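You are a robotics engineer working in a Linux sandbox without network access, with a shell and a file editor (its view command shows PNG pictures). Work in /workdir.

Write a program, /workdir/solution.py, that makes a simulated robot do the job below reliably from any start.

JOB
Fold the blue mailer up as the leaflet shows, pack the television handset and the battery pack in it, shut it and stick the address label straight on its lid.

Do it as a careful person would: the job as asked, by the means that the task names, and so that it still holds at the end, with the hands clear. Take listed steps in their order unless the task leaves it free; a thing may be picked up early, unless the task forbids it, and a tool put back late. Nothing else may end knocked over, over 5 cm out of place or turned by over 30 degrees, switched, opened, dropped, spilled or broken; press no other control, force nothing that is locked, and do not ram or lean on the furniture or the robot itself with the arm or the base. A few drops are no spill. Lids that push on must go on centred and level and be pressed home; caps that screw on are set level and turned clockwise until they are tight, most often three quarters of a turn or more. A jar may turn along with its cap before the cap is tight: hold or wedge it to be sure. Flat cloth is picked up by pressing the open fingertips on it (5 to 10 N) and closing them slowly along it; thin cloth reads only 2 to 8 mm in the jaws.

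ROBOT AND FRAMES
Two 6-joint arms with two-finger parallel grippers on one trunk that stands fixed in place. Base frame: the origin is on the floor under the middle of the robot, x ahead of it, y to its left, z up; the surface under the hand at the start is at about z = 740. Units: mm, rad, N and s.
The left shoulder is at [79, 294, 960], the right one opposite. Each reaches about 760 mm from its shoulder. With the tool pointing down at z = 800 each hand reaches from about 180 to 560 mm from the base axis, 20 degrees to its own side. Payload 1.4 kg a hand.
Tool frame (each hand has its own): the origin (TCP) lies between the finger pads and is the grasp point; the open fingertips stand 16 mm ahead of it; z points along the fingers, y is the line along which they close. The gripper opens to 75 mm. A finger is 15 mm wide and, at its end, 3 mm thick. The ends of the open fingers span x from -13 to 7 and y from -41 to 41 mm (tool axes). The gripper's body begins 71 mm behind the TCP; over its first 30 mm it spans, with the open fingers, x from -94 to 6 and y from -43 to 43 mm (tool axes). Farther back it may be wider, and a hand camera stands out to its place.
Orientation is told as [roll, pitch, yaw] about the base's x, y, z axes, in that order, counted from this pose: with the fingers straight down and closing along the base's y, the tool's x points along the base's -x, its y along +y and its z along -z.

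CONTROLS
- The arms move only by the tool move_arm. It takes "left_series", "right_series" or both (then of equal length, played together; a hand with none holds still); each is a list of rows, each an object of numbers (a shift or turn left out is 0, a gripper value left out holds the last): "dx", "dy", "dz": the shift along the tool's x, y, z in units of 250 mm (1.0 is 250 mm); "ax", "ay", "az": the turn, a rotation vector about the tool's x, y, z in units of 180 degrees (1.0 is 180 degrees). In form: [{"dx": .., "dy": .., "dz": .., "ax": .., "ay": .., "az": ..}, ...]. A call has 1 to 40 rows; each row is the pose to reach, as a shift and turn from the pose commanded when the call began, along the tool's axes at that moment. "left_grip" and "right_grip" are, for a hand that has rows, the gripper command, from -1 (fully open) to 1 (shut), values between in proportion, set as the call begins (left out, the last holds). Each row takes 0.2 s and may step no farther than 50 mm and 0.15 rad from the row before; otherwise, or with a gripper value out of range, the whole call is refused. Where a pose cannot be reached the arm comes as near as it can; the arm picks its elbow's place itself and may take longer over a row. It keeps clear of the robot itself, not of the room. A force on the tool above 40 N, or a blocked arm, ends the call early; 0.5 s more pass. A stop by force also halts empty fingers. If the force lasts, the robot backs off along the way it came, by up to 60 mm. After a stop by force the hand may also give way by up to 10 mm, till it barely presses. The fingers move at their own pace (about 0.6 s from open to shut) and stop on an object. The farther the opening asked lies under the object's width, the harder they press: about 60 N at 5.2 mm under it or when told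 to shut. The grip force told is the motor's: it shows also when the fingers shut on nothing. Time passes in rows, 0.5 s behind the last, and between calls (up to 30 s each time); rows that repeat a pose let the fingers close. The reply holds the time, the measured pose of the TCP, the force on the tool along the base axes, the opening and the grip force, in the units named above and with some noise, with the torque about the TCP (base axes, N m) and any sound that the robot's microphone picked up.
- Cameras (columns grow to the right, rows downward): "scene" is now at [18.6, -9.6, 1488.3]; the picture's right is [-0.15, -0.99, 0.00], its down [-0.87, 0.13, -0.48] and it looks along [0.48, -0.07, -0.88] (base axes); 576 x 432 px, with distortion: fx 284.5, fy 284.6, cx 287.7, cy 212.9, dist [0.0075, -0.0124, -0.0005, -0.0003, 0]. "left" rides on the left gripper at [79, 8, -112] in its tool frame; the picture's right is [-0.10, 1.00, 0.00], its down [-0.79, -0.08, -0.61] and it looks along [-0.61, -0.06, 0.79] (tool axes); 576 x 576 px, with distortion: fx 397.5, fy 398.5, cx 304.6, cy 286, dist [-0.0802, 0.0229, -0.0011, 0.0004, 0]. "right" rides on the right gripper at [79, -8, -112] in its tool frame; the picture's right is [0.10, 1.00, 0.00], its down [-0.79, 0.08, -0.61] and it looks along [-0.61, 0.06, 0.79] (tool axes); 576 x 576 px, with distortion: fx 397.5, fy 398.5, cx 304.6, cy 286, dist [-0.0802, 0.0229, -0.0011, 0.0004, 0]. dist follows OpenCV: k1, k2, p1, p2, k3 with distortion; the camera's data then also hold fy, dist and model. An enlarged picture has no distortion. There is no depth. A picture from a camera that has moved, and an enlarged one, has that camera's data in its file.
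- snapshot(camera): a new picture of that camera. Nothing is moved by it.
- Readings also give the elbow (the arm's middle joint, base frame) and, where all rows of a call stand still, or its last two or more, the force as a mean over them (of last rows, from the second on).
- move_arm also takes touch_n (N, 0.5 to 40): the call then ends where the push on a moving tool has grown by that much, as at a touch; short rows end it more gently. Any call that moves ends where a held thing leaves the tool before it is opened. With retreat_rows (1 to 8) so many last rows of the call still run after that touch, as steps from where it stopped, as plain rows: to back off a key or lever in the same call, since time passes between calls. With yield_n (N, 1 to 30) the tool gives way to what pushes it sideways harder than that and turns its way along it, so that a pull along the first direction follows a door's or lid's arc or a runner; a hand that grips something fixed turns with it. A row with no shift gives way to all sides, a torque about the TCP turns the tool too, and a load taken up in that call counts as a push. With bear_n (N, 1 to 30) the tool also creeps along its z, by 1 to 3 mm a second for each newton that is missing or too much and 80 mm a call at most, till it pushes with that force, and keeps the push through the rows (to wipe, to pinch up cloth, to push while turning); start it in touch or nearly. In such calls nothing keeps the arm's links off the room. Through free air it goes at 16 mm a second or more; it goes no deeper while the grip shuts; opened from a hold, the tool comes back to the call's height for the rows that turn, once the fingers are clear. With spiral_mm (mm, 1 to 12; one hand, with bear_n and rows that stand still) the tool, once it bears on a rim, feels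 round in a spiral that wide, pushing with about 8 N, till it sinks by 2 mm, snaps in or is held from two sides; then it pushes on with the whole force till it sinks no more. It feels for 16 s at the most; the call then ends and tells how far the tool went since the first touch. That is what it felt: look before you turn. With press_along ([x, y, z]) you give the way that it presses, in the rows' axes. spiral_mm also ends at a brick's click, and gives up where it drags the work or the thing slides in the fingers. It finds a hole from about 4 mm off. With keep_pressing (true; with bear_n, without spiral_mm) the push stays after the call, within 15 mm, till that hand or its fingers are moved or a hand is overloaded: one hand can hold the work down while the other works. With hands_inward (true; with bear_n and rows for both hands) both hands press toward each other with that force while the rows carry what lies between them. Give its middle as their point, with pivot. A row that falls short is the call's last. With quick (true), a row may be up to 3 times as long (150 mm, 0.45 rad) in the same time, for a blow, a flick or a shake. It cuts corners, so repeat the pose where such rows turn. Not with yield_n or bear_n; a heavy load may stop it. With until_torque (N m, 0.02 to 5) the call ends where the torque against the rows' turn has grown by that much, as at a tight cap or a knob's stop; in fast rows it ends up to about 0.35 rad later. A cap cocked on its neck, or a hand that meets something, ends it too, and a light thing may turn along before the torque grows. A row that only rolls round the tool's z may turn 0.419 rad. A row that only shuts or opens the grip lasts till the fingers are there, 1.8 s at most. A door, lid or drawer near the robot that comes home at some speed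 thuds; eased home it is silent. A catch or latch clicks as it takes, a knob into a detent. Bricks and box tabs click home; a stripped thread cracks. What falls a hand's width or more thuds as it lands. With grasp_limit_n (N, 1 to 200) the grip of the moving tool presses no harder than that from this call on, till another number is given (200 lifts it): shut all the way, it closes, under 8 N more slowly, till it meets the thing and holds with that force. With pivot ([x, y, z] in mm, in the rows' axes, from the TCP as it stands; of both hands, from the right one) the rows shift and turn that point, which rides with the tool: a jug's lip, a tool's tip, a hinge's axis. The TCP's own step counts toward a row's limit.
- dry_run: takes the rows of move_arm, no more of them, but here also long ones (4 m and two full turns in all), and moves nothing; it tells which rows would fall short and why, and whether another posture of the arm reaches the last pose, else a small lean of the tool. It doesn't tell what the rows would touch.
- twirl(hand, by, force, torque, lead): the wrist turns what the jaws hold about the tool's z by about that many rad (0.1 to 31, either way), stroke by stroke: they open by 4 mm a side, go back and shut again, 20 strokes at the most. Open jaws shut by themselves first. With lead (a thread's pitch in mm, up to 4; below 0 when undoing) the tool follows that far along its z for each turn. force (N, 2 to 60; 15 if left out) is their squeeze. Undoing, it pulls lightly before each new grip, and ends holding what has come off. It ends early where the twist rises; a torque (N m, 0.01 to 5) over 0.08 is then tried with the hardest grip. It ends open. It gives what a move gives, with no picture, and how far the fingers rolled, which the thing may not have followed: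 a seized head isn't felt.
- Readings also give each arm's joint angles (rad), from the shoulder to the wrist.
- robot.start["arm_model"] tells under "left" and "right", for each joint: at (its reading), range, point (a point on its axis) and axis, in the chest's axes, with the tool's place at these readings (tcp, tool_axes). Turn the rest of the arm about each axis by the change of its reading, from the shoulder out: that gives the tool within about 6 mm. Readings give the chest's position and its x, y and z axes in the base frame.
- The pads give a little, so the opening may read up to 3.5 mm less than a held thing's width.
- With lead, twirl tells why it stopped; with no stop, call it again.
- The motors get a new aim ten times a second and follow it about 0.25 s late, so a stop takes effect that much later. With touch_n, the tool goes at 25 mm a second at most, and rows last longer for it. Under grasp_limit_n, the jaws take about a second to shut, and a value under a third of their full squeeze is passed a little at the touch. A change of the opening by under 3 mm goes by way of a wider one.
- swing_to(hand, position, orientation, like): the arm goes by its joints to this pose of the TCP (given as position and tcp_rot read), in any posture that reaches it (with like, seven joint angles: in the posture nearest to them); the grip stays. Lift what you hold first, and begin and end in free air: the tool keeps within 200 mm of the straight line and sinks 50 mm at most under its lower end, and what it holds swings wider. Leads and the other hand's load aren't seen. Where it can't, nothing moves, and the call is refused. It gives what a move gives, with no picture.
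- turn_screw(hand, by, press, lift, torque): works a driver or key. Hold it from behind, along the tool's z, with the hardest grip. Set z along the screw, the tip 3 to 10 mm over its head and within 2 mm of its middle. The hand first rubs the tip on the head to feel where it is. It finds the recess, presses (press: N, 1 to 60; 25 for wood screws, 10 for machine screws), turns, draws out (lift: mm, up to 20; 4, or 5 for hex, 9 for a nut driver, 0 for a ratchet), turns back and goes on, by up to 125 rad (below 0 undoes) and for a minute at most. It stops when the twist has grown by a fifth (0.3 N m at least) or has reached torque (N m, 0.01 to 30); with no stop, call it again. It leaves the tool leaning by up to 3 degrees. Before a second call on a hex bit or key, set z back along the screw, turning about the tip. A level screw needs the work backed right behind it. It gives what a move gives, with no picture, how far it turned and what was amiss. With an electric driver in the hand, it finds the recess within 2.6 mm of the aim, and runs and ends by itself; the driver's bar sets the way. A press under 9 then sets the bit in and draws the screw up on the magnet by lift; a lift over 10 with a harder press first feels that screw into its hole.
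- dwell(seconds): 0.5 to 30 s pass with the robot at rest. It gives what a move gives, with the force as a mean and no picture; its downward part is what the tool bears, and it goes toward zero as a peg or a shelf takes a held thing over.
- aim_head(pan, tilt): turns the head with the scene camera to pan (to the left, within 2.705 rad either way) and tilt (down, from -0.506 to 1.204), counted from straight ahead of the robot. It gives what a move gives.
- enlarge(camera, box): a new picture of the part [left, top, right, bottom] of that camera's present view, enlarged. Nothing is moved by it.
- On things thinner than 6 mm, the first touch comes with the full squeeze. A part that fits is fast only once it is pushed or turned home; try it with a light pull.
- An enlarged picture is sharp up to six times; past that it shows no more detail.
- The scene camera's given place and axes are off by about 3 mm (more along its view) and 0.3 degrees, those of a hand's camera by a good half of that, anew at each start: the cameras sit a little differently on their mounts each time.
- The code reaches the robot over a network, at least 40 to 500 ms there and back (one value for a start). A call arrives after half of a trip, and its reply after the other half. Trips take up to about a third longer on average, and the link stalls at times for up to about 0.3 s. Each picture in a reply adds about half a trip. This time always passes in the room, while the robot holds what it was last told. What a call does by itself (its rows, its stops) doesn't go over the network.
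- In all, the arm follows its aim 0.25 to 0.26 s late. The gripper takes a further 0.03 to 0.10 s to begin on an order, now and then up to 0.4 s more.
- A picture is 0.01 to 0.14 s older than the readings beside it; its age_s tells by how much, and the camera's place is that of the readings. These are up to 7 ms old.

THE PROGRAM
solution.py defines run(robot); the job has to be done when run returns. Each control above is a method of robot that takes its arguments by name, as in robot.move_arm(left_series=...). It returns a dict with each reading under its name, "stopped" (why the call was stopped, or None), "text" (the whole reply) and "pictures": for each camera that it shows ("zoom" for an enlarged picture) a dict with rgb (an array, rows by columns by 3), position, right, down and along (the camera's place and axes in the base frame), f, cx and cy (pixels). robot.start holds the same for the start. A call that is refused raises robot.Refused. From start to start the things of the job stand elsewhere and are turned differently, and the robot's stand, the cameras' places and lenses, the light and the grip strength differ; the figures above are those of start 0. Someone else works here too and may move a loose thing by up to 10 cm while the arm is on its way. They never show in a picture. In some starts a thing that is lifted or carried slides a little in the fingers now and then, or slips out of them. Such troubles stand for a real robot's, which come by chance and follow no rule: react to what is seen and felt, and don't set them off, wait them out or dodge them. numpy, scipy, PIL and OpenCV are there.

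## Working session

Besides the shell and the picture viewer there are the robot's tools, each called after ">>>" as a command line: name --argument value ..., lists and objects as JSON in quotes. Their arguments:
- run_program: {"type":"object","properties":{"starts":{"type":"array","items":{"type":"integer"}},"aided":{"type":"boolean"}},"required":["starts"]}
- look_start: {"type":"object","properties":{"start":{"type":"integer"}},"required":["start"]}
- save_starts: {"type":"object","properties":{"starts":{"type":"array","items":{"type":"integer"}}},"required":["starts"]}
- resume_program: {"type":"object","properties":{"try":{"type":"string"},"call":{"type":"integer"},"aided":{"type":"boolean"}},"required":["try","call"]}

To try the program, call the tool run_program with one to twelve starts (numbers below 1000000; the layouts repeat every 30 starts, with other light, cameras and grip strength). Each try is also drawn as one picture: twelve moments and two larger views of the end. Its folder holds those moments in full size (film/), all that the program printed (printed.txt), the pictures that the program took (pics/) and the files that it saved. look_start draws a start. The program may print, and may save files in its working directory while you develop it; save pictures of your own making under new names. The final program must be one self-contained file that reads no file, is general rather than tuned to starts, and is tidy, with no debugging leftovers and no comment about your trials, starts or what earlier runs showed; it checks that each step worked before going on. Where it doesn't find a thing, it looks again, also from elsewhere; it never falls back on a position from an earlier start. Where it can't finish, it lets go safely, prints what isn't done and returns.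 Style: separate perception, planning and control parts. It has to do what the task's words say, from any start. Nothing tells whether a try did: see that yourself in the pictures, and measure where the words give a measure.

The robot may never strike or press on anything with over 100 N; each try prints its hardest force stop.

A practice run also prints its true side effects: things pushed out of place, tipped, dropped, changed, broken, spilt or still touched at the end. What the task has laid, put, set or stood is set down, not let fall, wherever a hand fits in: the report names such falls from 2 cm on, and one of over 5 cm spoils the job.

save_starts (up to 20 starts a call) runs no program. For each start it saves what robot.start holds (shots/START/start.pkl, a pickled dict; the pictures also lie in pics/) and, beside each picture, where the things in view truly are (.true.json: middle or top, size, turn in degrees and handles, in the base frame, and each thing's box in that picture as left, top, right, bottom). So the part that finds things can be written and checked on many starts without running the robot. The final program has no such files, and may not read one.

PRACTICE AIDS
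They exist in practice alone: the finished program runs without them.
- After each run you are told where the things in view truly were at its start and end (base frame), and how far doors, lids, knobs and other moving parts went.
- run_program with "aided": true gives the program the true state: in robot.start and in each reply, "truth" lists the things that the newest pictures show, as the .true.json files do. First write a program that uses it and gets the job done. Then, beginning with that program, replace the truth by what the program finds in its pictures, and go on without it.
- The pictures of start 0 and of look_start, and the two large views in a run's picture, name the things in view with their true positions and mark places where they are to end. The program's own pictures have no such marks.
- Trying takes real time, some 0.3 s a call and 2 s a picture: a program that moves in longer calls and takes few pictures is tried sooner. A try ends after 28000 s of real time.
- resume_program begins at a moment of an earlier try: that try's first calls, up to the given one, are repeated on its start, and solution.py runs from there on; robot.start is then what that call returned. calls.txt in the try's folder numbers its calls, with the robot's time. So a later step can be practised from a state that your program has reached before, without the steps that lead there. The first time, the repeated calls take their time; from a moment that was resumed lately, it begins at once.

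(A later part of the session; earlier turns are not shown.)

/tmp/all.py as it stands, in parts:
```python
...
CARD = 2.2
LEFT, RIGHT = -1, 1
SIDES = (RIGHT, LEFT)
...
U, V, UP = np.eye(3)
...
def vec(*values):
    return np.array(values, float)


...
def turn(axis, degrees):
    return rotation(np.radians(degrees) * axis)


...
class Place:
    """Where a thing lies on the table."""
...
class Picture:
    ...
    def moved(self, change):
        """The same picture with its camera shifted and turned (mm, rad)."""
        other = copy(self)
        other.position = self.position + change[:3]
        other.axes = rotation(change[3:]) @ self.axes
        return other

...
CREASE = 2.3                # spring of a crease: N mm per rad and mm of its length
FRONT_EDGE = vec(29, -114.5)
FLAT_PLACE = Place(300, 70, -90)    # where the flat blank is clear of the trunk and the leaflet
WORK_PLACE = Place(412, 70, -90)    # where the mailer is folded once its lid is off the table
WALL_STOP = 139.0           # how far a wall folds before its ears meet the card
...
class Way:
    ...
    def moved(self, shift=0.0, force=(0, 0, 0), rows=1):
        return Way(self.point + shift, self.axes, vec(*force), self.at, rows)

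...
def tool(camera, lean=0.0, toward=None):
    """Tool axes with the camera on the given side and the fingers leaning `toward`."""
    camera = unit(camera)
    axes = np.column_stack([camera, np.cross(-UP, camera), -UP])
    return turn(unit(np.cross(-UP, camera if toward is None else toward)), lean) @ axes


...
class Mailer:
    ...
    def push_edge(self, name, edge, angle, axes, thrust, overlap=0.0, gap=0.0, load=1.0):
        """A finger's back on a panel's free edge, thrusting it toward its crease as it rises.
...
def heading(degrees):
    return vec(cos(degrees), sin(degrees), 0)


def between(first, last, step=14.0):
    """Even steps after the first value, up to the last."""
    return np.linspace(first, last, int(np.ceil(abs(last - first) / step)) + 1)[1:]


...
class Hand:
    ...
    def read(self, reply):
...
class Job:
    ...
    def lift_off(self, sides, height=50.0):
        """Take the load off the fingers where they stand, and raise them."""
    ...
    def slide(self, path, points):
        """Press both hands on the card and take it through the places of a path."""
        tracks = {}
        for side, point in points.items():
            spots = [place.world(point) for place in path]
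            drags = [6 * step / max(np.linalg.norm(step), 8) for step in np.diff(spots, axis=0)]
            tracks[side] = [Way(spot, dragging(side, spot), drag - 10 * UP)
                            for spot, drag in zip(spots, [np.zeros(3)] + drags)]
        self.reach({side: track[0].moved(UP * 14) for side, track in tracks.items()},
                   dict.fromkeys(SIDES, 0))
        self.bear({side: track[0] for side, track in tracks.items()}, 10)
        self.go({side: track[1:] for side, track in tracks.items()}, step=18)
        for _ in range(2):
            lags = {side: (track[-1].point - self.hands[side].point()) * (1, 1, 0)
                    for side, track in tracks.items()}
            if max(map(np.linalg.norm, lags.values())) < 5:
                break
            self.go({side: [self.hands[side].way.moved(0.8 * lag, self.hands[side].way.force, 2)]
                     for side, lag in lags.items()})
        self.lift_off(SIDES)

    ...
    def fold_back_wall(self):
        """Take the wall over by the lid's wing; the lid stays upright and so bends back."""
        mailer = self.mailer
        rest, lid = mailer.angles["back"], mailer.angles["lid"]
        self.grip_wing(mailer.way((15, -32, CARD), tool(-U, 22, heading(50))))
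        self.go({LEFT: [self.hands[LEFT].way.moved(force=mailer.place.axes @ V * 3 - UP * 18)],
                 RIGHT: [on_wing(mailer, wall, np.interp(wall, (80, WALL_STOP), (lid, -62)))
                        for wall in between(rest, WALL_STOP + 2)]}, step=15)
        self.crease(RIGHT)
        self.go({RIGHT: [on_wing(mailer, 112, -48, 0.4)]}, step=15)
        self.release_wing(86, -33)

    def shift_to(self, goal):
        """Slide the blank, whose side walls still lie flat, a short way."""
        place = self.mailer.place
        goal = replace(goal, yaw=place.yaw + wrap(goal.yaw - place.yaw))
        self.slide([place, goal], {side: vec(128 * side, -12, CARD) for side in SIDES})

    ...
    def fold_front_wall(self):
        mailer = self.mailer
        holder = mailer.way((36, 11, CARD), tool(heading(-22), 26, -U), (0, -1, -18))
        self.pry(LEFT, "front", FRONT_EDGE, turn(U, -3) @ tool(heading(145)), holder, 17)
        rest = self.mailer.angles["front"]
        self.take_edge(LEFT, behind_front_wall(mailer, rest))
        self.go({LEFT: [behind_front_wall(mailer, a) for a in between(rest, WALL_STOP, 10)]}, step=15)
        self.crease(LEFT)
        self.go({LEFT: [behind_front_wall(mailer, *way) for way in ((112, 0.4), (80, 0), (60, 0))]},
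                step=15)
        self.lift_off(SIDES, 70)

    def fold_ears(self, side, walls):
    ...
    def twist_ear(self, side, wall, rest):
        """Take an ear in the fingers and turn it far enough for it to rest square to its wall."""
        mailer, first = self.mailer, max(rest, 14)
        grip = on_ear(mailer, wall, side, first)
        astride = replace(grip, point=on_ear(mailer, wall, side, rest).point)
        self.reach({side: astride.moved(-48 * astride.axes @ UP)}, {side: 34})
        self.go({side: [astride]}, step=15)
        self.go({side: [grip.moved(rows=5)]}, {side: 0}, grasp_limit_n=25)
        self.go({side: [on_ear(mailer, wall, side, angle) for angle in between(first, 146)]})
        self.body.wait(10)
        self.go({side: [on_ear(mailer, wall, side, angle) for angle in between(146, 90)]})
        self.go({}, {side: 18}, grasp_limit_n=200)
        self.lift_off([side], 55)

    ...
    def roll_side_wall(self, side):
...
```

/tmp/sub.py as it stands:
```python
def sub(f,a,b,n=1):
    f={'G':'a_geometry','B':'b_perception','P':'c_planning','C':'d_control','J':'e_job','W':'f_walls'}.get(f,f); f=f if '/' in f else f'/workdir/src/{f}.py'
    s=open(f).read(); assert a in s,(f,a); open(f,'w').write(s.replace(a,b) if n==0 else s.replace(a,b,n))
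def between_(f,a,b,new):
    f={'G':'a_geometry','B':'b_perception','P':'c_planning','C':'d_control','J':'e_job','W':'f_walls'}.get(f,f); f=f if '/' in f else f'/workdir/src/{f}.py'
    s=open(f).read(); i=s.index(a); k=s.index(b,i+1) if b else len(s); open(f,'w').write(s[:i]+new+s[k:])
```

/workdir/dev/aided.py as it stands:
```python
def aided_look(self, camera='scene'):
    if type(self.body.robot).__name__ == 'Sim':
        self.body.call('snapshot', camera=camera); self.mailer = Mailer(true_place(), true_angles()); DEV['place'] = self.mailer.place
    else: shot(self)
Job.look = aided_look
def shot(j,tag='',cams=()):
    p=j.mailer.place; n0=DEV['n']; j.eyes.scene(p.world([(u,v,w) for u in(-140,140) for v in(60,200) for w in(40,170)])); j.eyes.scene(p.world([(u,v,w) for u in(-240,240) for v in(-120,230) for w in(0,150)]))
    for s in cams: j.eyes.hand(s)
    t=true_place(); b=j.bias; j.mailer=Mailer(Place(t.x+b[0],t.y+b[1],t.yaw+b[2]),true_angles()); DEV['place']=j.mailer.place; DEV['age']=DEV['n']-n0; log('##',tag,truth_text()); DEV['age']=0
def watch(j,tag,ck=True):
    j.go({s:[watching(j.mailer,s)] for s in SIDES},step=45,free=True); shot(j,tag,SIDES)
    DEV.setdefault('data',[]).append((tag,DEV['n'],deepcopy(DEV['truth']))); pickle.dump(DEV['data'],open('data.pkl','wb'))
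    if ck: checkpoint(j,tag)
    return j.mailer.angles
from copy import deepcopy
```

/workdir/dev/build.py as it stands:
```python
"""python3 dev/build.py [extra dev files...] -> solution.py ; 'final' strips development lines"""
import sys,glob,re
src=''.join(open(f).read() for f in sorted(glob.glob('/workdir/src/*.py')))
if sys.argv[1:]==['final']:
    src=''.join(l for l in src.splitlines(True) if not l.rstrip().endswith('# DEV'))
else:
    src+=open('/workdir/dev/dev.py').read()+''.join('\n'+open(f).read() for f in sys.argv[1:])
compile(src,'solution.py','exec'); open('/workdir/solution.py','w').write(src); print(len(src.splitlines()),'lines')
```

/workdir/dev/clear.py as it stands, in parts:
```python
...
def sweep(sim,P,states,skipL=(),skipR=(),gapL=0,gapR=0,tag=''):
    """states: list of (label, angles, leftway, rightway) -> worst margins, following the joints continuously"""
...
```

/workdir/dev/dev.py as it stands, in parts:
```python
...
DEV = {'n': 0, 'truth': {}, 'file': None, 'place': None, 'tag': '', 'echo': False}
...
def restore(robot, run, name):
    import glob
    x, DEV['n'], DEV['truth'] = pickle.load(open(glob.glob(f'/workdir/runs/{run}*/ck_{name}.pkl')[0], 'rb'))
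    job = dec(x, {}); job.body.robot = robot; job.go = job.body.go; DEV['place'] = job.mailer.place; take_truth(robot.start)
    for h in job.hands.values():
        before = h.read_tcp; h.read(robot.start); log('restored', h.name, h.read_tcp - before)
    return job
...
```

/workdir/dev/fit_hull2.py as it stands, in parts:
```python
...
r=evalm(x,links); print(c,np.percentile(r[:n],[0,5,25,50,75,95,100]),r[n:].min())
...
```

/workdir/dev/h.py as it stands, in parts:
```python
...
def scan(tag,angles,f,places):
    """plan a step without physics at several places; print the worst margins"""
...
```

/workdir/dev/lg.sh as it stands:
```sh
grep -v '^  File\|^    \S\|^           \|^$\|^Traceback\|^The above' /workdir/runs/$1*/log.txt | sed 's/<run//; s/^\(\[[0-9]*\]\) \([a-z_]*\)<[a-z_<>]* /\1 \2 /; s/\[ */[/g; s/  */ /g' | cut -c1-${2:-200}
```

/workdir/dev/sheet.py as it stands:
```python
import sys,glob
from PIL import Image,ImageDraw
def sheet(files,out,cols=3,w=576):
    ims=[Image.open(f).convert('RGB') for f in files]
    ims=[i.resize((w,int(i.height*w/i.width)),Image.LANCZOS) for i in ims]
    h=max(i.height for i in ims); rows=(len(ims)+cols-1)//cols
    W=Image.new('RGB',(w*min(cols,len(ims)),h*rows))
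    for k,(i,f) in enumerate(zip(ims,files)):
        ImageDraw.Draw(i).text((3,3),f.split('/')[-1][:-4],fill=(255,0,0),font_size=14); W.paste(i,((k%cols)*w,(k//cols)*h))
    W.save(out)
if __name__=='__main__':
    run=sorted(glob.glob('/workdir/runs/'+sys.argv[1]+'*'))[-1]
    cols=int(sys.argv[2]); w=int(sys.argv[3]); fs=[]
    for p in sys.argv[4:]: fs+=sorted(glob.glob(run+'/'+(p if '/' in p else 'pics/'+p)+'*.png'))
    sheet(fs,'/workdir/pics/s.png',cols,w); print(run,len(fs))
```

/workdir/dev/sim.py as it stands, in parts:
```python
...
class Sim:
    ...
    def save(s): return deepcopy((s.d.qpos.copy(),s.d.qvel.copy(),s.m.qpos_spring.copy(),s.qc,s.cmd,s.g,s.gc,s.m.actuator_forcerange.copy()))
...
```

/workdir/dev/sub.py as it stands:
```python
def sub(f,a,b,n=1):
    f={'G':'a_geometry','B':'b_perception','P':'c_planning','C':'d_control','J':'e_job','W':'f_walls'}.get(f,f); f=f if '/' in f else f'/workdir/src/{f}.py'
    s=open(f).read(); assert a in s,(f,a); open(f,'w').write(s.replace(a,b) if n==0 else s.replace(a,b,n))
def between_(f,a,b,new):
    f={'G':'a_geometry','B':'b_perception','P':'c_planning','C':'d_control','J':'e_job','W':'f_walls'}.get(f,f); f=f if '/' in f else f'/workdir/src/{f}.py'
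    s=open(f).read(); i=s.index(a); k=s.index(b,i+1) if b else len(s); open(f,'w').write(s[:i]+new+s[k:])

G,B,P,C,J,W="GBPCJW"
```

```bash
cd /workdir && sh dev/lg.sh 043 230; tail -30 runs/043*/log.txt | grep -A1 File | tail -12
```

```text
restored right [-0.1 -0.2 0.1]
restored left [-0.2 -0.2 -0.8]
[51] stroke t=94 |r[130 176 -2] F[11 -6 2] g0 box(301,71,-89,t0)
[52] stroke t=98 |r[86 179 32] F[-2 4 0] g0 Rw=6
[53] stroke t=99 |r[155 176 8] F[-3 6 0] g0
## box(301,71,-89,t0) Rw=6
[57] stroke t=105 |r[133 177 -2] F[9 -5 3] g0 box(301,72,-89,t0)
[58] stroke t=111 |r[107 178 40] F[8 -5 3] g0 Rw=64
[59] stroke t=113 |r[158 179 11] F[-2 5 0] g0 Rw=30
## box(301,72,-89,t0) Rw=30
## wing box(301,72,-89,t0) Rw=30
[67] grip_wing t=127 |r[98 182 20] F[2 -7 1] g42
[68] grip_wing t=129 |r[99 182 20] F[0 6 0] g2 Rw=47
[69] raise_lid t=134 |r[107 49 129] F[3 6 2] g2 B=91 L=-9 Rw=20
[70] raise_lid t=140 box(300,72,-89,t0)
[71] raise_lid t=141 |r[107 80 125] F[2 0 2] g2 B=71 L=5
[72] release_wing t=143 |r[106 133 102] F[1 -5 0] g2 B=47 Rw=28
[73] release_wing t=145 |r[106 133 101] F[1 -2 1] g30
[74] release_wing t=146 |r[149 116 121] F[-1 5 -1] g30
## lid0 box(300,72,-89,t0) B=47? Rw=28
[83] slide t=164 |r[135 122 2] F[0 -3 4] g0 |l[-127 121 2] F[0 -2 2] g0 box(407,72,-89,t0)
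[84] slide t=166 |r[133 115 3] F[-2 4 0] g0 |l[-124 117 3] F[0 3 0] g0 box(404,71,-90,t0)
[85] slide t=167 |r[132 103 3] F[-2 2 0] g0 |l[-125 109 3] F[0 3 -1] g0 box(399,72,-91,t0)
## lid box(398,72,-91,t0) B=47? Rw=28?
=== checkpoint lid at call 92
[95] grip_wing t=187 |r[106 130 98] F[2 -6 1] g42 box(398,72,-91,t0) B=41
[96] grip_wing t=190 |r[107 131 98] F[1 -3 1] g2 B=44 L=2 Rw=30
[97] fold_back_wall t=193 |r[110 -2 94] F[4 6 15] g2 |l[12 -34 0] F[-1 -4 19] g0 B=144 L=-64 Rbe=-19 Rw=19
[98] crease t=201 |r[110 -2 91] F[4 4 8] g2 B=149 L=-70 Rbe=-35 Rw=20 Lbe=-35
[99] crease t=207 box(398,73,-91,t0) L=-71 Rbe=-38 Lbe=-38
[100] fold_back_wall t=209 |r[110 38 108] F[3 -1 2] g2 B=127 L=-66 Rbe=-19 Rw=19
[101] release_wing t=211 |r[110 88 117] F[2 0 2] g2 B=87 L=-33
[102] release_wing t=213 |r[111 88 117] F[-1 0 0] g30 B=84 L=-34 Rw=23
[103] release_wing t=214 |r[155 80 129] F[-1 3 -1] g30
## back box(398,73,-91,t0) B=84? L=-34? Rbe=-19? Rw=23 Lbe=-19?
=== checkpoint back at call 110
 NEAR {'arms': (7, 15, '4[-118,0,-165]>5[-114,85,-103]'), 'left trunk': (2, 22)}
 NEAR {'left trunk': (2, 9)}
[114] stroke t=237 |l[34 -117 0] F[-2 -6 1] g0
 > left hand out of reach, approached as far as the arm can: row 4 (row 4: the arm would meet the other arm; short by 6.0 mm and 0.017 rad) box(399,73,-91,t0) Lbe=-19
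 ~^^^^^^^
_path>.Setback: a hand could not follow its way
real time 277
--
  File "solution.py", line 1315, in fold_front_wall
    self.pry(LEFT, "front", FRONT_EDGE, turn(U, -3) @ tool(heading(145)), holder, 17)
--
  File "solution.py", line 1158, in pry
    self.stroke(side, name, edge, axes, inward)
--
  File "solution.py", line 1174, in stroke
    self.go({side: [way(rest).moved(force=way(rest).force + 2 * inward - 3 * UP, rows=6)]})
--
  File "solution.py", line 1013, in go
    raise Setback("a hand could not follow its way")
```

```bash
cd /workdir && python3 dev/sheet.py 043 2 700 'film/*1[12]*' ; ls runs/043*/film
```

```text
/workdir/runs/043_start19 3
00_78s.png
01_91s.png
02_98s.png
03_111s.png
04_121s.png
05_140s.png
06_148s.png
07_170s.png
08_182s.png
09_207s.png
10_221s.png
11_237s.png
```

View /workdir/runs/043_start19/film.png

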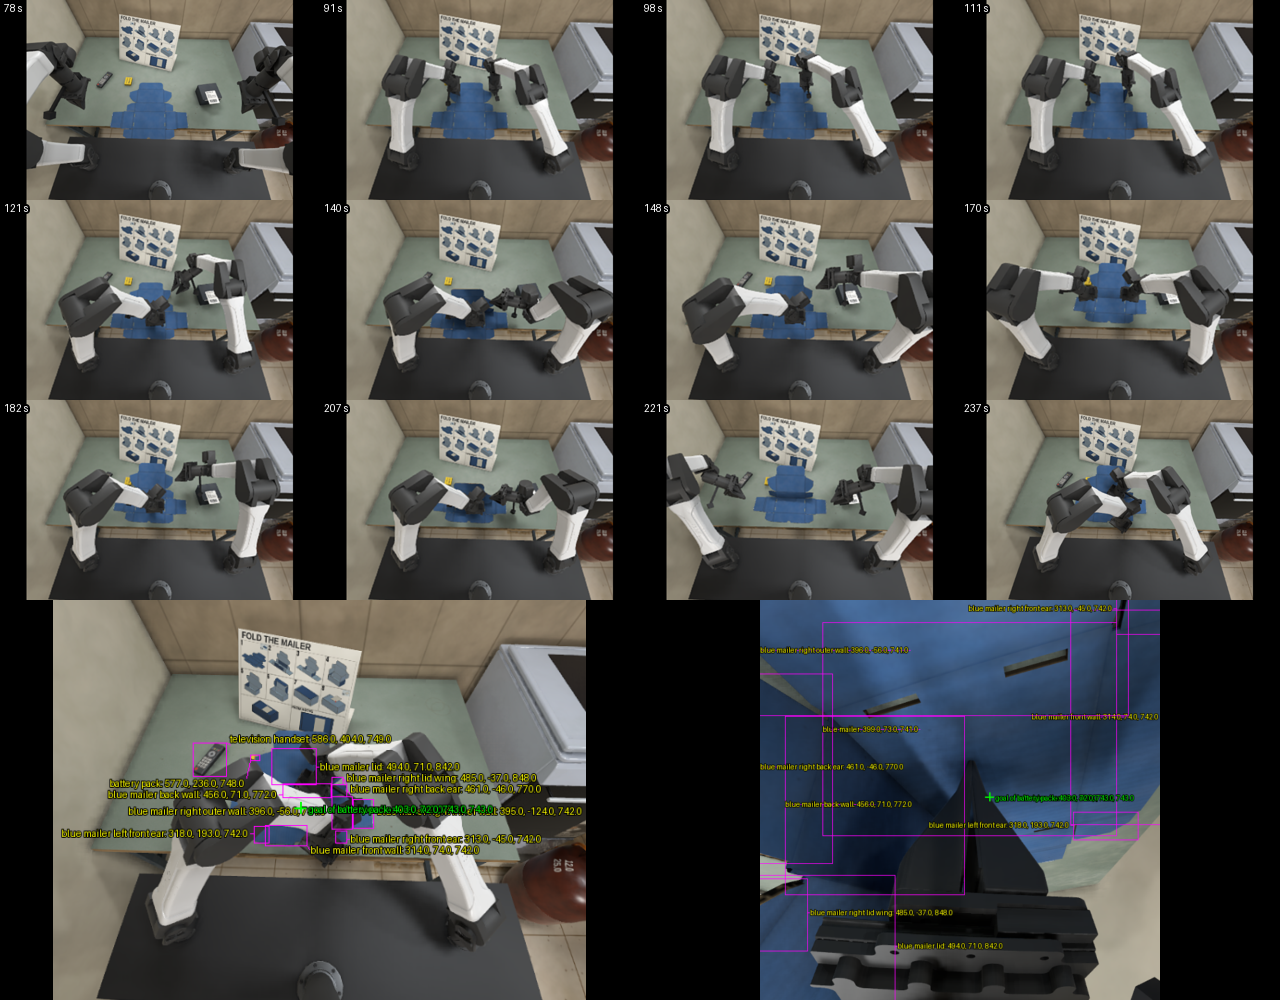

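```bash
cd /workdir && cat > /tmp/c3.py <<'EOF'
exec(open('/workdir/dev/h.py').read())
import itertools,io,contextlib
sim=Sim(WORK_PLACE,[])
def bfw(m,up,angle,h0,h1,tv,load=1):
    share=np.interp(angle,(10,110),(0,1))
    axes=turn(U,42*share-3)@turn(V,-2-tv*share)@tool(heading(h0+(h1-h0)*share))
    way=m.push_edge("front",vec(up,-114.5),angle,axes,7*load,15,load=load)
    return way.moved(force=way.force-UP*load*np.interp(angle,(55,85,139),(0,3,2)))
res=[]
for up,(h0,h1),tv,uh,hh,lean in itertools.product((-22,-40),((145,171),(165,175),(180,180)),(5,15),(5,20),(-22,0,-45),(26,34)):
    W={}
    for x in(400,425):
        P=Place(x,70,-90); A={'back':84,'lid':-34,('wing',RIGHT):22,('back ear',1):-19,('back ear',-1):-19,'front':0}; m=Mailer(P,A)
        H=m.way((uh,11,CARD),tool(heading(hh),lean,-U),(0,-1,-18))
        st=[(str(a),{**A,'front':a},bfw(m,up,a,h0,h1,tv),H) for a in(0,45,90,115,141)]
        st.append(('out',A,bfw(m,up,0,h0,h1,tv,0).moved(P.axes@vec(0,-14,-3),(0,0,-4)),H))
        with contextlib.redirect_stdout(io.StringIO()): w=sweep(sim,P,st,[('f0,f1,f2','front'),('f0','table')],[('f0,f1','base'),('f0,f1','table')])
        for k,v in w.items():
            if v[0]<W.get(k,(999,))[0]: W[k]=v
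    sc=min(W['AA'][0]-15,W['LT'][0]+8,W['Lj'][0],W['Rj'][0],W.get('Lc',(40,))[0]+3,W.get('Rc',(40,))[0]+6)
    res.append((sc,(up,h0,h1,tv,uh,hh,lean),W))
res.sort(key=lambda r:-r[0])
for sc,p,W in res[:14]: print(round(sc),p,' '.join(f'{k}={x:.0f}({lab[:16]})' for k,(x,lab) in sorted(W.items()) if x<45))
EOF
time python3 /tmp/c3.py
```

```text
1 (-40, 145, 171, 15, 5, -22, 26) AA=20(0:4[-118,0,-165]) LT=-6(out) Lc=-2(out:f1>table) Lj=25(115:j3) Rc=4(141:f2>front)
1 (-40, 145, 171, 15, 5, -22, 34) AA=32(0:4[-118,0,-165]) LT=-6(out) Lc=-2(out:f1>table) Lj=25(115:j3) Rc=2(141:f2>front)
1 (-40, 145, 171, 15, 5, 0, 34) AA=17(0:4[-118,0,-165]) LT=-6(out) Lc=-2(out:f1>table) Lj=25(115:j3) Rc=3(141:f2>front)
1 (-40, 145, 171, 15, 20, -22, 26) AA=24(0:4[-118,0,-165]) LT=-6(out) Lc=-2(out:f1>table) Lj=25(115:j3) Rc=4(141:f2>front)
1 (-40, 145, 171, 15, 20, -22, 34) AA=26(115:5[-54,-4,-30) LT=-6(out) Lc=-2(out:f1>table) Lj=25(115:j3) Rc=2(141:f2>front)
1 (-22, 145, 171, 15, 5, -22, 26) AA=19(0:4[-118,0,-165]) LT=-6(out) Lc=-2(out:f1>table) Lj=28(115:j3) Rc=4(141:f2>front)
1 (-22, 145, 171, 15, 5, -22, 34) AA=25(0:4[-118,0,-165]) LT=-6(out) Lc=-2(out:f1>table) Lj=28(115:j3) Rc=2(141:f2>front)
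1 (-22, 145, 171, 15, 20, -22, 26) AA=20(0:4[-118,0,-165]) LT=-6(out) Lc=-2(out:f1>table) Lj=28(115:j3) Rc=4(141:f2>front)
1 (-22, 145, 171, 15, 20, -22, 34) AA=30(0:4[-118,0,-165]) LT=-6(out) Lc=-2(out:f1>table) Lj=28(115:j3) Rc=2(141:f2>front)
1 (-22, 145, 171, 5, 5, -22, 26) AA=19(0:4[-118,0,-165]) LT=-6(out) Lc=-2(out:f1>table) Lj=36(115:j3) Rc=4(141:f2>front)
1 (-22, 145, 171, 5, 5, -22, 34) AA=25(0:4[-118,0,-165]) LT=-6(out) Lc=-2(out:f1>table) Lj=36(115:j3) Rc=2(141:f2>front)
1 (-22, 145, 171, 5, 20, -22, 26) AA=20(0:4[-118,0,-165]) LT=-6(out) Lc=-2(out:f1>table) Lj=36(115:j3) Rc=4(141:f2>front)
1 (-22, 145, 171, 5, 20, -22, 34) AA=30(0:4[-118,0,-165]) LT=-6(out) Lc=-2(out:f1>table) Lj=36(115:j3) Rc=2(141:f2>front)
1 (-40, 145, 171, 5, 5, -22, 26) AA=20(0:4[-118,0,-165]) LT=-6(out) Lc=-2(out:f1>table) Lj=33(115:j3) Rc=4(141:f2>front)
real	0m34.034s
user	0m33.714s
sys	0m0.251s
```

```bash
cd /workdir && for r in 034 037 038 039 040; do echo == $r; sh dev/lg.sh $r 200 | grep -A1 -B1 'slide' | head -24; done
```

```text
== 034
== 037
[73] reach t=144 |r[129 -17 14] F[1 0 1] g0 |l[-127 -11 18] F[0 1 3] g0
[75] slide t=149 |r[130 94 4] F[0 -5 11] g0 |l[-130 104 3] F[-1 -4 5] g0 box(400,9,-90,t0)
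[76] slide t=151 |r[130 98 4] F[-1 4 0] g0 |l[-127 112 4] F[1 4 0] g0 box(405,9,-91,t0)
[77] slide t=152 |r[130 81 4] F[0 4 -1] g0 |l[-127 95 4] F[1 4 -1] g0 box(397,8,-91,t0)
## lid box(396,8,-91,t0) B=46? Lw=22?
== 038
== 039
calibration {0: 1, 1: 3, -1: 3} [0.4 -0.1 0.5 -0.2 0.4 2.1 0.1 0.8 -0.1 0.6 0.4 0.7] [-0.3 0.1 0.3 -0.2 -0.2 -0.7 0.8 0. 0.5 0. 0.1 -0.1 -0. 0.5 0.8 0.1 0.1 0.1] rms [0.2 0.3 0.4 0.4 0.6 0.7 0.2] [arr
[17] slide t=31 |r[27 -22 3] F[7 -1 9] g0 |l[-236 -104 1] F[4 2 8] g0 box(316,62,-92,t0)
[18] slide t=32 |l[-235 -103 1] F[2 -1 11] g0
[19] slide t=34 |l[-234 -102 0] F[0 -2 12] g0
[26] slide t=51 |r[124 -12 3] F[5 3 12] g0 |l[-149 -38 1] F[2 4 10] g0 box(302,72,-90,t0)
[27] slide t=52 |l[-149 -37 1] F[1 0 14] g0
[28] slide t=54
[42] calibrate t=78 |r[104 -77 118] F[-1 1 -2] g0 |l[-103 -72 114] F[0 5 0] g0
== 040
calibration {0: 1, 1: 3, -1: 3} [0.4 -0.1 0.6 -0.3 0.4 2.1 0.2 0.8 -0.1 0.5 0.4 0.7] [-0.3 0.1 0.3 -0.3 -0.2 -0.7 0.8 0. 0.4 0. 0.1 -0.1 -0. 0.4 0.7 0. 0.1 0.1] rms [0.2 0.3 0.3 0.3 0.6 0.6 0.2] [arra
[17] slide t=30 |r[26 -22 4] F[7 -1 9] g0 |l[-237 -104 1] F[4 2 8] g0 box(317,63,-92,t0)
[18] slide t=31 |l[-236 -103 1] F[2 -1 11] g0
[19] slide t=32 |r[26 -22 4] F[-1 2 4] g0 |l[-235 -102 0] F[0 -1 12] g0
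[26] slide t=49 |r[126 -11 3] F[5 2 12] g0 |l[-147 -39 0] F[2 5 9] g0 box(303,71,-90,t0)
[27] slide t=50 |l[-146 -37 1] F[2 1 13] g0
[28] slide t=52
calibration {0: 1, 1: 4, -1: 4} [0.4 0.2 0.4 -0.3 0.6 2. 0. 0.6 -0. 0.4 0.5 0.7] [-0.6 0.2 0.4 -0.2 -0.2 -1.1 1.2 0. 0.3 -0.2 0.2 -0.1 -0.6 -0.3 1. -0. -0.3 -0.1] rms [0.4 0.4 0.4 0.6 0.7 0.6 0.2 0.2 grep: /workdir/runs/038*/log.txt: No such file or directory
```

```bash
cd /workdir && cat > /tmp/e.py <<'EOF'
exec(open('/workdir/dev/sub.py').read())
between_(W,'        for _ in range(2):\n            lags','        self.lift_off(SIDES)','')
sub(P,'FRONT_EDGE = vec(29, -114.5)','FRONT_EDGE = vec(-26, -114.5)')
sub(P,'WORK_PLACE = Place(412,','WORK_PLACE = Place(415,')
sub(W,'mailer.way((36, 11, CARD), tool(heading(-22), 26, -U), (0, -1, -18))','mailer.way((12, 12, CARD), tool(heading(-22), 34, -U), (0, -1, -18))')
sub(W,'between(rest, WALL_STOP + 2)','between(rest, WALL_STOP)')
sub(W,'between(first, 146)','between(first, 150)'); sub(W,'between(146, 90)','between(150, 90)')
EOF
python3 /tmp/e.py; cat > dev/r2.py <<'EOF'
@guarded
def run(robot):
    DEV['quiet']=('scene','hand','park','checkpoint','lift_off','bear','watch','calibrate','reach')
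    j=restore(robot,'043','back')
    j.shift_to(WORK_PLACE); watch(j,'shift')
    j.fold_front_wall()
    if watch(j,'front')['front']<70: return
    for s in (LEFT,RIGHT): j.fold_ears(s,('front','back')); shot(j)
    A=watch(j,'ears')
    if min(A[w+' ear',s] for w in('front','back') for s in SIDES)<70: return
    DEV['hook']=lambda tag: shot(j,tag,(RIGHT,LEFT))
    j.roll_side_wall(LEFT); watch(j,'sideL')
EOF
cat > /tmp/k.py <<'EOF'
exec(open('/workdir/dev/h.py').read())
X=lambda *xs:[(x,70,-90) for x in xs]
scan('front',{'back':84,'lid':-34,'front':18},lambda j:j.fold_front_wall(),X(400,415,430,445))
EOF
python3 /tmp/k.py; python3 dev/build.py dev/aided.py dev/r2.py
```

```text
front (400, 70, -90):  left trunk=3 | (415, 70, -90):   | (430, 70, -90):   | (445, 70, -90):  
1516 lines
```

>>> resume_program --try "043_start19" --call 110 --aided true

```text
start 19: the program ran to its end; ended at 255 s after 14 calls; force stops 0; side effects: order is still touched; order front is still touched; picture: runs/044_start19/film.png
truly, at the start (base frame, mm): blue mailer middle [344.0, -33.0, 741.0], turned -100.0 degrees; television handset middle [586.0, 404.0, 749.0], turned -23.0 degrees; blue mailer inside top [348.0, -34.0, 743.0], turned -100.0 degrees; battery pack middle [577.0, 236.0, 748.0], turned 178.0 degrees; address label middle [426.0, -299.0, 815.0], turned -80.0 degrees; blue mailer right outer wall middle [321.0, -160.0, 741.0], turned to -0.0 degrees (shut 90.0, open 0.0); blue mailer right front ear middle [241.0, -135.0, 741.0], turned to -0.0 degrees (shut 90.0, open 0.0); blue mailer right wall top middle [315.0, -193.0, 741.0], turned to 0.0 degrees (shut 90.0, open 0.0); blue mailer front wall middle [261.0, -18.0, 741.0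], turned to -0.0 degrees (shut 90.0, open 0.0); blue mailer right back ear middle [405.0, -165.0, 741.0], turned to 0.0 degrees (shut 90.0, open 0.0); blue mailer right inner wall middle [310.0, -226.0, 741.0], turned to 0.0 degrees (shut 90.0, open 0.0); blue mailer back wall middle [427.0, -48.0, 741.0], turned to -0.0 degrees (shut 90.0, open 0.0); blue mailer left front ear middle [283.0, 98.0, 741.0], turned to -0.0 degrees (shut 90.0, open 0.0); blue mailer left inner wall middle [379.0, 160.0, 741.0], turned to 0.0 degrees (shut 90.0, open 0.0); blue mailer left wall top middle [373.0, 127.0, 741.0], turned to 0.0 degrees (shut 90.0, open 0.0); blue mailer left outer wall middle [367.0, 94.0, 741.0], turned to -0.0 degrees (shut 90.0, open 0.0)
truly, at the end (base frame, mm): blue mailer middle [433.0, 69.0, 741.0], turned -89.0 degrees; television handset middle [586.0, 404.0, 749.0], turned -23.0 degrees; blue mailer inside top [437.0, 69.0, 743.0], turned -89.0 degrees; battery pack middle [577.0, 236.0, 748.0], turned 178.0 degrees; address label middle [426.0, -299.0, 815.0], turned -80.0 degrees; blue mailer front wall middle [349.0, 68.0, 741.0], turned to -0.0 degrees (shut 90.0, open 0.0); blue mailer back wall middle [493.0, 70.0, 772.0], turned to 79.0 degrees (shut 90.0, open 0.0); blue mailer right outer wall middle [435.0, -60.0, 741.0], turned to 0.0 degrees (shut 90.0, open 0.0); blue mailer left front ear middle [348.0, 186.0, 742.0], turned to 0.2 degrees (shut 90.0, open 0.0); blue mailer right back ear middle [501.0, -48.0, 769.0], turned to -14.3 degrees (shut 90.0, open 0.0); blue mailer lid middle [536.0, 71.0, 838.0], turned to -35.0 degrees (shut 90.0, open 0.0); blue mailer right front ear middle [352.0, -51.0, 742.0], turned to 0.2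 degrees (shut 90.0, open 0.0); blue mailer right wall top middle [436.0, -94.0, 742.0], turned to 0.4 degrees (shut 90.0, open 0.0); blue mailer right lid wing middle [532.0, -36.0, 845.0], turned to 24.7 degrees (shut 90.0, open 0.0); blue mailer left back ear middle [496.0, 188.0, 769.0], turned to -14.3 degrees (shut 90.0, open 0.0); blue mailer left outer wall middle [431.0, 198.0, 742.0], turned to 0.1 degrees (shut 90.0, open 0.0)
truly, parts that move: blue mailer right outer wall turns from 90 (shut) to 0 (open) degrees: -0 at the start, -0 to 0.2 on the way, 0 at the end; blue mailer right front ear turns from 90 (shut) to 0 (open) degrees: -0 at the start, -0 to 0.2 on the way, 0.2 at the end; blue mailer right wall top turns from 90 (shut) to 0 (open) degrees: 0 at the start, 0 to 0.6 on the way, 0.4 at the end; blue mailer front wall turns from 90 (shut) to 0 (open) degrees: -0 at the start, -0 to 0.2 on the way, -0 at the end; blue mailer right back ear turns from 90 (shut) to 0 (open) degrees: 0 at the start, -29.7 to 0.1 on the way, -14.3 at the end; blue mailer right inner wall turns from 90 (shut) to 0 (open) degrees: 0 at the start, 0 to 0 on the way, -0 at the end; blue mailer back wall turns from 90 (shut) to 0 (open) degrees: -0 at the start, -0 to 147.4 on the way, 79 at the end; blue mailer left front ear turns from 90 (shut) to 0 (open) degrees: -0 at the start, -0 to 0.2 on the way, 0.2 at the end
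ck shift 120
EXC Setback('a hand could not follow its way')
```

```bash
cd /workdir && sh dev/lg.sh 044 230
```

```text
restored right [-0.5 0. -0.7]
restored left [0.1 -0.6 -0.1]
[113] slide t=232 |r[136 24 2] F[1 -5 8] g0 |l[-123 30 6] F[0 -3 3] g0 box(432,69,-89,t0) Rbe=-14 Lbe=-14
## shift box(433,69,-89,t0) B=84? L=-34? Rbe=-14? Rw=24? Lbe=-14
=== checkpoint shift at call 120
[124] stroke t=254 |l[-20 -117 -1] F[2 -6 3] g0
 > left hand out of reach, approached as far as the arm can: row 4 (row 4: the arm would meet the other arm; short by 3.0 mm and 0.017 rad) box(433,69,-89,t0) B=79 L=-35 Rw=25
 ~^^^^^^^
_path>.Setback: a hand could not follow its way
real time 47
```

```bash
cd /workdir && python3 -c "
from PIL import Image
import glob
f=sorted(glob.glob('runs/044*/film/*'))[-1]; im=Image.open(f); print(im.size); w,h=im.size
im.crop((w*.22,h*.15,w*.8,h*.75)).resize((1100,850),Image.LANCZOS).save('pics/s.png')"; cat dev/fit_hull2.py | head -60; ls runs/03[0-6]*/*.pkl
```

```text
(640, 400)
__name__='x'; exec(open('/workdir/dev/fit_hull.py').read())
def frames(arm,q):
    total,shift,out=np.eye(3),np.zeros(3),[]
    for point,axis,angle in zip(arm.points,arm.axes,q-arm.home):
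        step=rotation(axis*angle); shift=shift+total@(point-step@point); total=total@step
        M=np.eye(4); M[:3,:3]=total; M[:3,3]=shift; out.append(M)
    return np.array(out)
ref={}
for s,a in arms.items():
    p,R,pts,ax=a.chain(np.zeros(6)); T=np.eye(4); T[:3,:3]=R; T[:3,3]=p; ref[s]=np.linalg.inv(frames(a,np.zeros(6)))@T
    if s==1: J=(pts-p)@R; print(J.round().tolist(),(ax@R).round().tolist())
F=lambda s,q: frames(arms[s],q)@ref[s]
SA,SB,FA,FB=[],[],[],[]
for s,Qa,Qb,text in data:
    m=re.findall(r'(left|right) hand would fall short.*?\(row (\d+): ([^;]*); short by ([\d.]+) mm and ([\d.]+)',text)
    k=tuple((h==HAND_NAME[s],why,int(r)>3) for h,r,why,*_ in m); b=F(-s,Qb)
    if not m: fr=Qa[14::2]
    elif k==((True,'the arm would meet the other arm',True),):
        r=int(m[0][1])-1; short=float(m[0][3]); SA.append(F(s,Qa[r]+(Qa[r-1]-Qa[r])*short/9)); SB.append(b); fr=Qa[max(2,r-5):r-1:2]
    else: continue
    for q in fr: FA.append(F(s,q)); FB.append(b)
A,B=np.array(SA+FA),np.array(SB+FB); n=len(SA)
def evalm(x,links,jac=False):
    x=x.reshape(-1,4); Al,Bl=A[:,links],B[:,links]; Ra,Rb=Al[...,:3,:3],Bl[...,:3,:3]
    a=np.einsum('nkij,kj->nki',Ra,x[:,:3])+Al[...,:3,3]; b=np.einsum('nkij,kj->nki',Rb,x[:,:3])+Bl[...,:3,3]
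    V_=a[:,:,None]-b[:,None]; L=np.linalg.norm(V_,axis=-1); D=L-x[:,3][:,None]-x[:,3][None]
    i,j=np.unravel_index(D.reshape(len(D),-1).argmin(1),D.shape[1:]); N=np.arange(len(D)); d=D[N,i,j]; on=(N<n)|(d<0)
    if not jac: return d*on
    u=V_[N,i,j]/L[N,i,j][:,None]; G=np.zeros((len(D),len(x),4))
    G[N,i,:3]+=np.einsum('ni,nij->nj',u,Ra[N,i]); G[N,j,:3]-=np.einsum('ni,nij->nj',u,Rb[N,j]); G[N,i,3]-=1; G[N,j,3]-=1
    return G.reshape(len(D),-1)*on[:,None]
def fit(x,links): 
    r=least_squares(lambda x:evalm(x,links),x,lambda x:evalm(x,links,True),loss='soft_l1',f_scale=2,max_nfev=40); return r.x,r.cost
rng=np.random.default_rng(0)
x=np.array([(85,0,-120,15),(0,0,0,15),(0,0,-40,30),(-44,0,-110,40),(-44,0,-166,40)]+[(a,b,-80,20) for a in(-81,-5) for b in(-35,35)]+[(*J[4],40),(*J[3],40),(*J[3],40),(*(J[3]*.7+J[2]*.3),40)],float).ravel(); links=[5]*9+[4,3,2,2]
x,c=fit(x,links); t0=time.time()
while time.time()-t0<330:
    y=x.reshape(-1,4).copy(); l=list(links); k=rng.integers(len(y))
    if len(y)<18 and rng.random()<.3: y=np.vstack([y,y[k]]); l.append(l[k]); k=-1
    else:
        k2=rng.integers(len(y))
        if rng.random()<.5: y[k]=y[k2]; l[k]=l[k2]
    y[k,:3]+=rng.normal(size=3)*25; y[k,3]=rng.uniform(8,35)
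    if rng.random()<.15: l[k]=int(np.clip(l[k]+rng.choice([-1,1]),2,5))
    y,c2=fit(y.ravel(),l)
    if c2<c-(8 if len(l)>len(links) else 0): x,c,links=y,c2,l
r=evalm(x,links); print(c,np.percentile(r[:n],[0,5,25,50,75,95,100]),r[n:].min())
use=(np.abs(evalm(x,links,True)[:n]).reshape(n,-1,4)[:,:,3]>0).sum(0)
for l,p,u in sorted(zip(links,x.reshape(-1,4).round().tolist(),use)): print(l,p,u)
pickle.dump((x,links),open('/tmp/hull.pkl','wb'))
runs/032_start15/ck_back.pkl
runs/032_start15/ck_wing.pkl
runs/032_start15/data.pkl
runs/033_start15/ck_back.pkl
runs/033_start15/ck_front.pkl
runs/033_start15/data.pkl
runs/034_start15/dry.pkl
runs/034_start15/rest.pkl
```

View /workdir/pics/s.png

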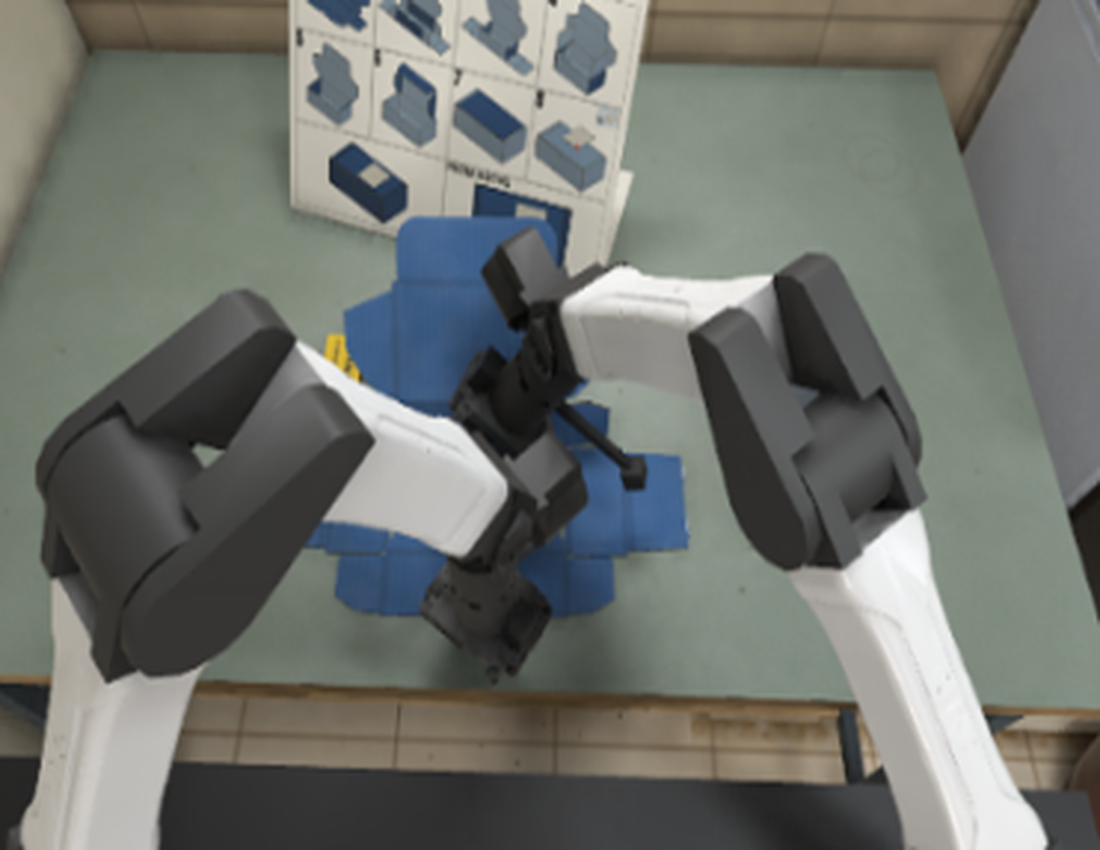

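```bash
cd /workdir && cat > /tmp/c3.py <<'EOF'
exec(open('/workdir/dev/h.py').read())
import itertools,io,contextlib
sim=Sim(WORK_PLACE,[])
def bfw(m,up,angle,h0,h1,t0,t1,load=1,thrust=7):
    share=np.interp(angle,(10,110),(0,1))
    axes=turn(U,42*share-3)@turn(V,-t0-(t1-t0)*share)@tool(heading(h0+(h1-h0)*share))
    way=m.push_edge("front",vec(up,-114.5),angle,axes,thrust*load,15*(angle>0),load=load)
    return way.moved(force=way.force-UP*load*np.interp(angle,(0,20,55,85,139),(3,0,0,3,2)))
def ev(up,h0,h1,t0,t1,uh,hh,lean,xs=(402,428),vh=12):
    W={}
    for x in xs:
        P=Place(x,70,-90); A={'back':84,'lid':-34,('wing',RIGHT):22,('back ear',1):-19,('back ear',-1):-19,'front':0}; m=Mailer(P,A)
        H=m.way((uh,vh,CARD),tool(heading(hh),lean,-U),(0,-1,-18))
        st=[(str(a),{**A,'front':a},bfw(m,up,a,h0,h1,t0,t1,1,9.5 if a==0 else 6),H) for a in(0,45,90,115,141)]
        st.append(('out',A,bfw(m,up,0,h0,h1,t0,t1,0).moved(P.axes@vec(0,-14,-1),(0,0,-4)),H))
        with contextlib.redirect_stdout(io.StringIO()): w=sweep(sim,P,st,[('f0,f1,f2','front'),('f0,f1','table')],[('f0,f1','base'),('f0,f1','table')])
        for k,v in w.items():
            if v[0]<W.get(k,(999,))[0]: W[k]=v
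    return min(W['AA'][0]-35,W['LT'][0]+8,W['Lj'][0],W['Rj'][0],W.get('Lc',(40,))[0]+3,W.get('Rc',(40,))[0]+16),(up,h0,h1,t0,t1,uh,hh,lean),W
def show(r): sc,p,W=r; print(round(sc),p,' '.join(f'{k}={x:.0f}({lab[:30]})' for k,(x,lab) in sorted(W.items()) if x<65))
if __name__=='__main__':
  show(ev(29,145,171,2,7,36,-22,26,(399,))); show(ev(-26,145,171,2,7,12,-22,34,(433,)))
  res=[ev(up,*h,*t,uh,hh,lean) for up,h,t,uh,hh,lean in itertools.product((-24,24),((165,175),(180,180),(180,200)),((15,15),(25,15),(25,25),(35,25)),(10,30),(-22,-45),(22,32))]
  res.sort(key=lambda r:-r[0])
  for r in res[:12]: show(r)
EOF
time python3 /tmp/c3.py
```

```text
-10 (29, 145, 171, 2, 7, 36, -22, 26) AA=25(0:4[-118,0,-165]>5[-44,-3,-216) LT=-4(out) Lc=17(141:f2>right_body) Lj=46(0:j6) Rc=4(0:body>lid) Rj=54(0:j4)
-4 (-26, 145, 171, 2, 7, 12, -22, 34) AA=31(0:4[-118,0,-165]>5[-44,-3,-216) LT=30(out) Lc=25(141:f0>base0) Lj=36(0:j6) Rc=3(0:body>lid) Rj=53(0:j2)
4 (24, 165, 175, 35, 25, 10, -22, 32) AA=39(0:5[-20,-16,-60]>5[-114,85,-10) LT=18(out) Lc=16(141:f2>right_body) Lj=31(115:j3) Rc=3(0:body>lid) Rj=52(0:j4)
-3 (24, 180, 180, 35, 25, 10, -22, 32) AA=32(0:5[-20,-16,-60]>5[-114,85,-10) LT=36(out) Lc=13(141:f2>right_body) Lj=32(115:j3) Rc=3(0:body>lid) Rj=52(0:j4)
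-3 (24, 165, 175, 35, 25, 10, -22, 22) AA=32(0:5[-114,85,-103]>5[-44,-3,-21) LT=18(out) Lc=15(141:f2>right_body) Lj=31(115:j3) Rc=2(0:body>lid) Rj=40(0:j4)
-4 (24, 165, 175, 35, 25, 30, -22, 22) AA=31(0:5[-114,85,-103]>5[-44,-3,-21) LT=18(out) Lc=19(141:f2>right_body) Lj=31(115:j3) Rc=2(0:body>lid) Rj=43(0:j4)
-5 (-24, 165, 175, 35, 25, 10, -22, 22) AA=30(0:5[-20,-16,-60]>5[-114,85,-10) LT=19(out) Lc=23(out:f2>table) Lj=23(115:j3) Rc=2(0:body>lid) Rj=40(0:j4)
-5 (-24, 165, 175, 25, 15, 30, -22, 32) AA=30(0:5[-20,-16,-60]>5[-114,85,-10) LT=19(out) Lc=24(141:f0>base0) Lj=30(115:j3) Rc=3(0:body>lid) Rj=54(0:j4)
-6 (-24, 165, 175, 25, 15, 30, -22, 22) AA=29(0:5[-114,85,-103]>5[-44,-3,-21) LT=19(out) Lc=24(141:f0>base0) Lj=30(115:j3) Rc=2(0:body>lid) Rj=43(0:j4)
-6 (-24, 165, 175, 25, 25, 30, -22, 22) AA=29(0:5[-114,85,-103]>5[-44,-3,-21) LT=19(out) Lc=23(115:wrist2>plate) Lj=23(115:j3) Rc=2(0:body>lid) Rj=43(0:j4)
-6 (24, 165, 175, 35, 25, 30, -22, 32) AA=29(0:5[-20,-16,-60]>5[-114,85,-10) LT=18(out) Lc=22(141:f2>right_body) Lj=31(115:j3) Rc=3(0:body>lid) Rj=54(0:j4)
-7 (24, 180, 200, 35, 25, 10, -22, 32) AA=28(90:5[-54,-4,-30]>5[-32,5,-176]) LT=36(out) Lc=4(141:f2>right_body) Lj=33(115:j3) Rc=3(0:body>lid) Rj=52(0:j4)
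-7 (-24, 165, 175, 35, 25, 10, -22, 32) AA=28(0:5[-20,-16,-60]>5[-114,85,-10) LT=19(out) Lc=23(out:f2>table) Lj=23(115:j3) Rc=3(0:body>lid) Rj=52(0:j4)
-7 (-24, 165, 175, 15, 15, 10, -45, 22) AA=33(0:5[-114,85,-103]>5[-44,-3,-21) LT=19(out) Lc=24(141:f0>base0) Lj=30(115:j3) Rc=-23(0:body>lid) Rj=39(0:j4)
real	0m56.797s
user	0m56.320s
sys	0m0.276s
```

```bash
cd /workdir && sed -i 's/(0,-1,-18))/(0,-1,-HF))/' /tmp/c3.py && cat > /tmp/c4.py <<'EOF'
__name__='x'; exec(open('/tmp/c3.py').read())
for HF in (18,0):
  show(ev(29,145,171,2,7,36,-22,26,(399,))); show(ev(-26,145,171,2,7,12,-22,34,(433,)))
EOF
python3 /tmp/c4.py; grep -n "move_arm" runs/044*/calls.txt | tail -3 | cut -c1-300
```

```text
-10 (29, 145, 171, 2, 7, 36, -22, 26) AA=25(0:4[-118,0,-165]>5[-44,-3,-216) LT=-4(out) Lc=17(141:f2>right_body) Lj=46(0:j6) Rc=4(0:body>lid) Rj=54(0:j4)
-4 (-26, 145, 171, 2, 7, 12, -22, 34) AA=31(0:4[-118,0,-165]>5[-44,-3,-216) LT=30(out) Lc=25(141:f0>base0) Lj=36(0:j6) Rc=3(0:body>lid) Rj=53(0:j2)
-13 (29, 145, 171, 2, 7, 36, -22, 26) AA=22(0:5[93,1,-121]>5[-114,85,-103]) LT=-4(out) Lc=17(141:f2>right_body) Lj=46(0:j6) Rc=4(0:body>lid) Rj=57(0:j4)
-8 (-26, 145, 171, 2, 7, 12, -22, 34) AA=27(0:4[-118,0,-165]>5[-32,5,-176]) LT=30(out) Lc=25(141:f0>base0) Lj=36(0:j6) Rc=3(0:body>lid) Rj=59(0:j4)
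122:122 249.8 s move_arm
123:123 252.7 s move_arm
124:124 254.5 s move_arm
```

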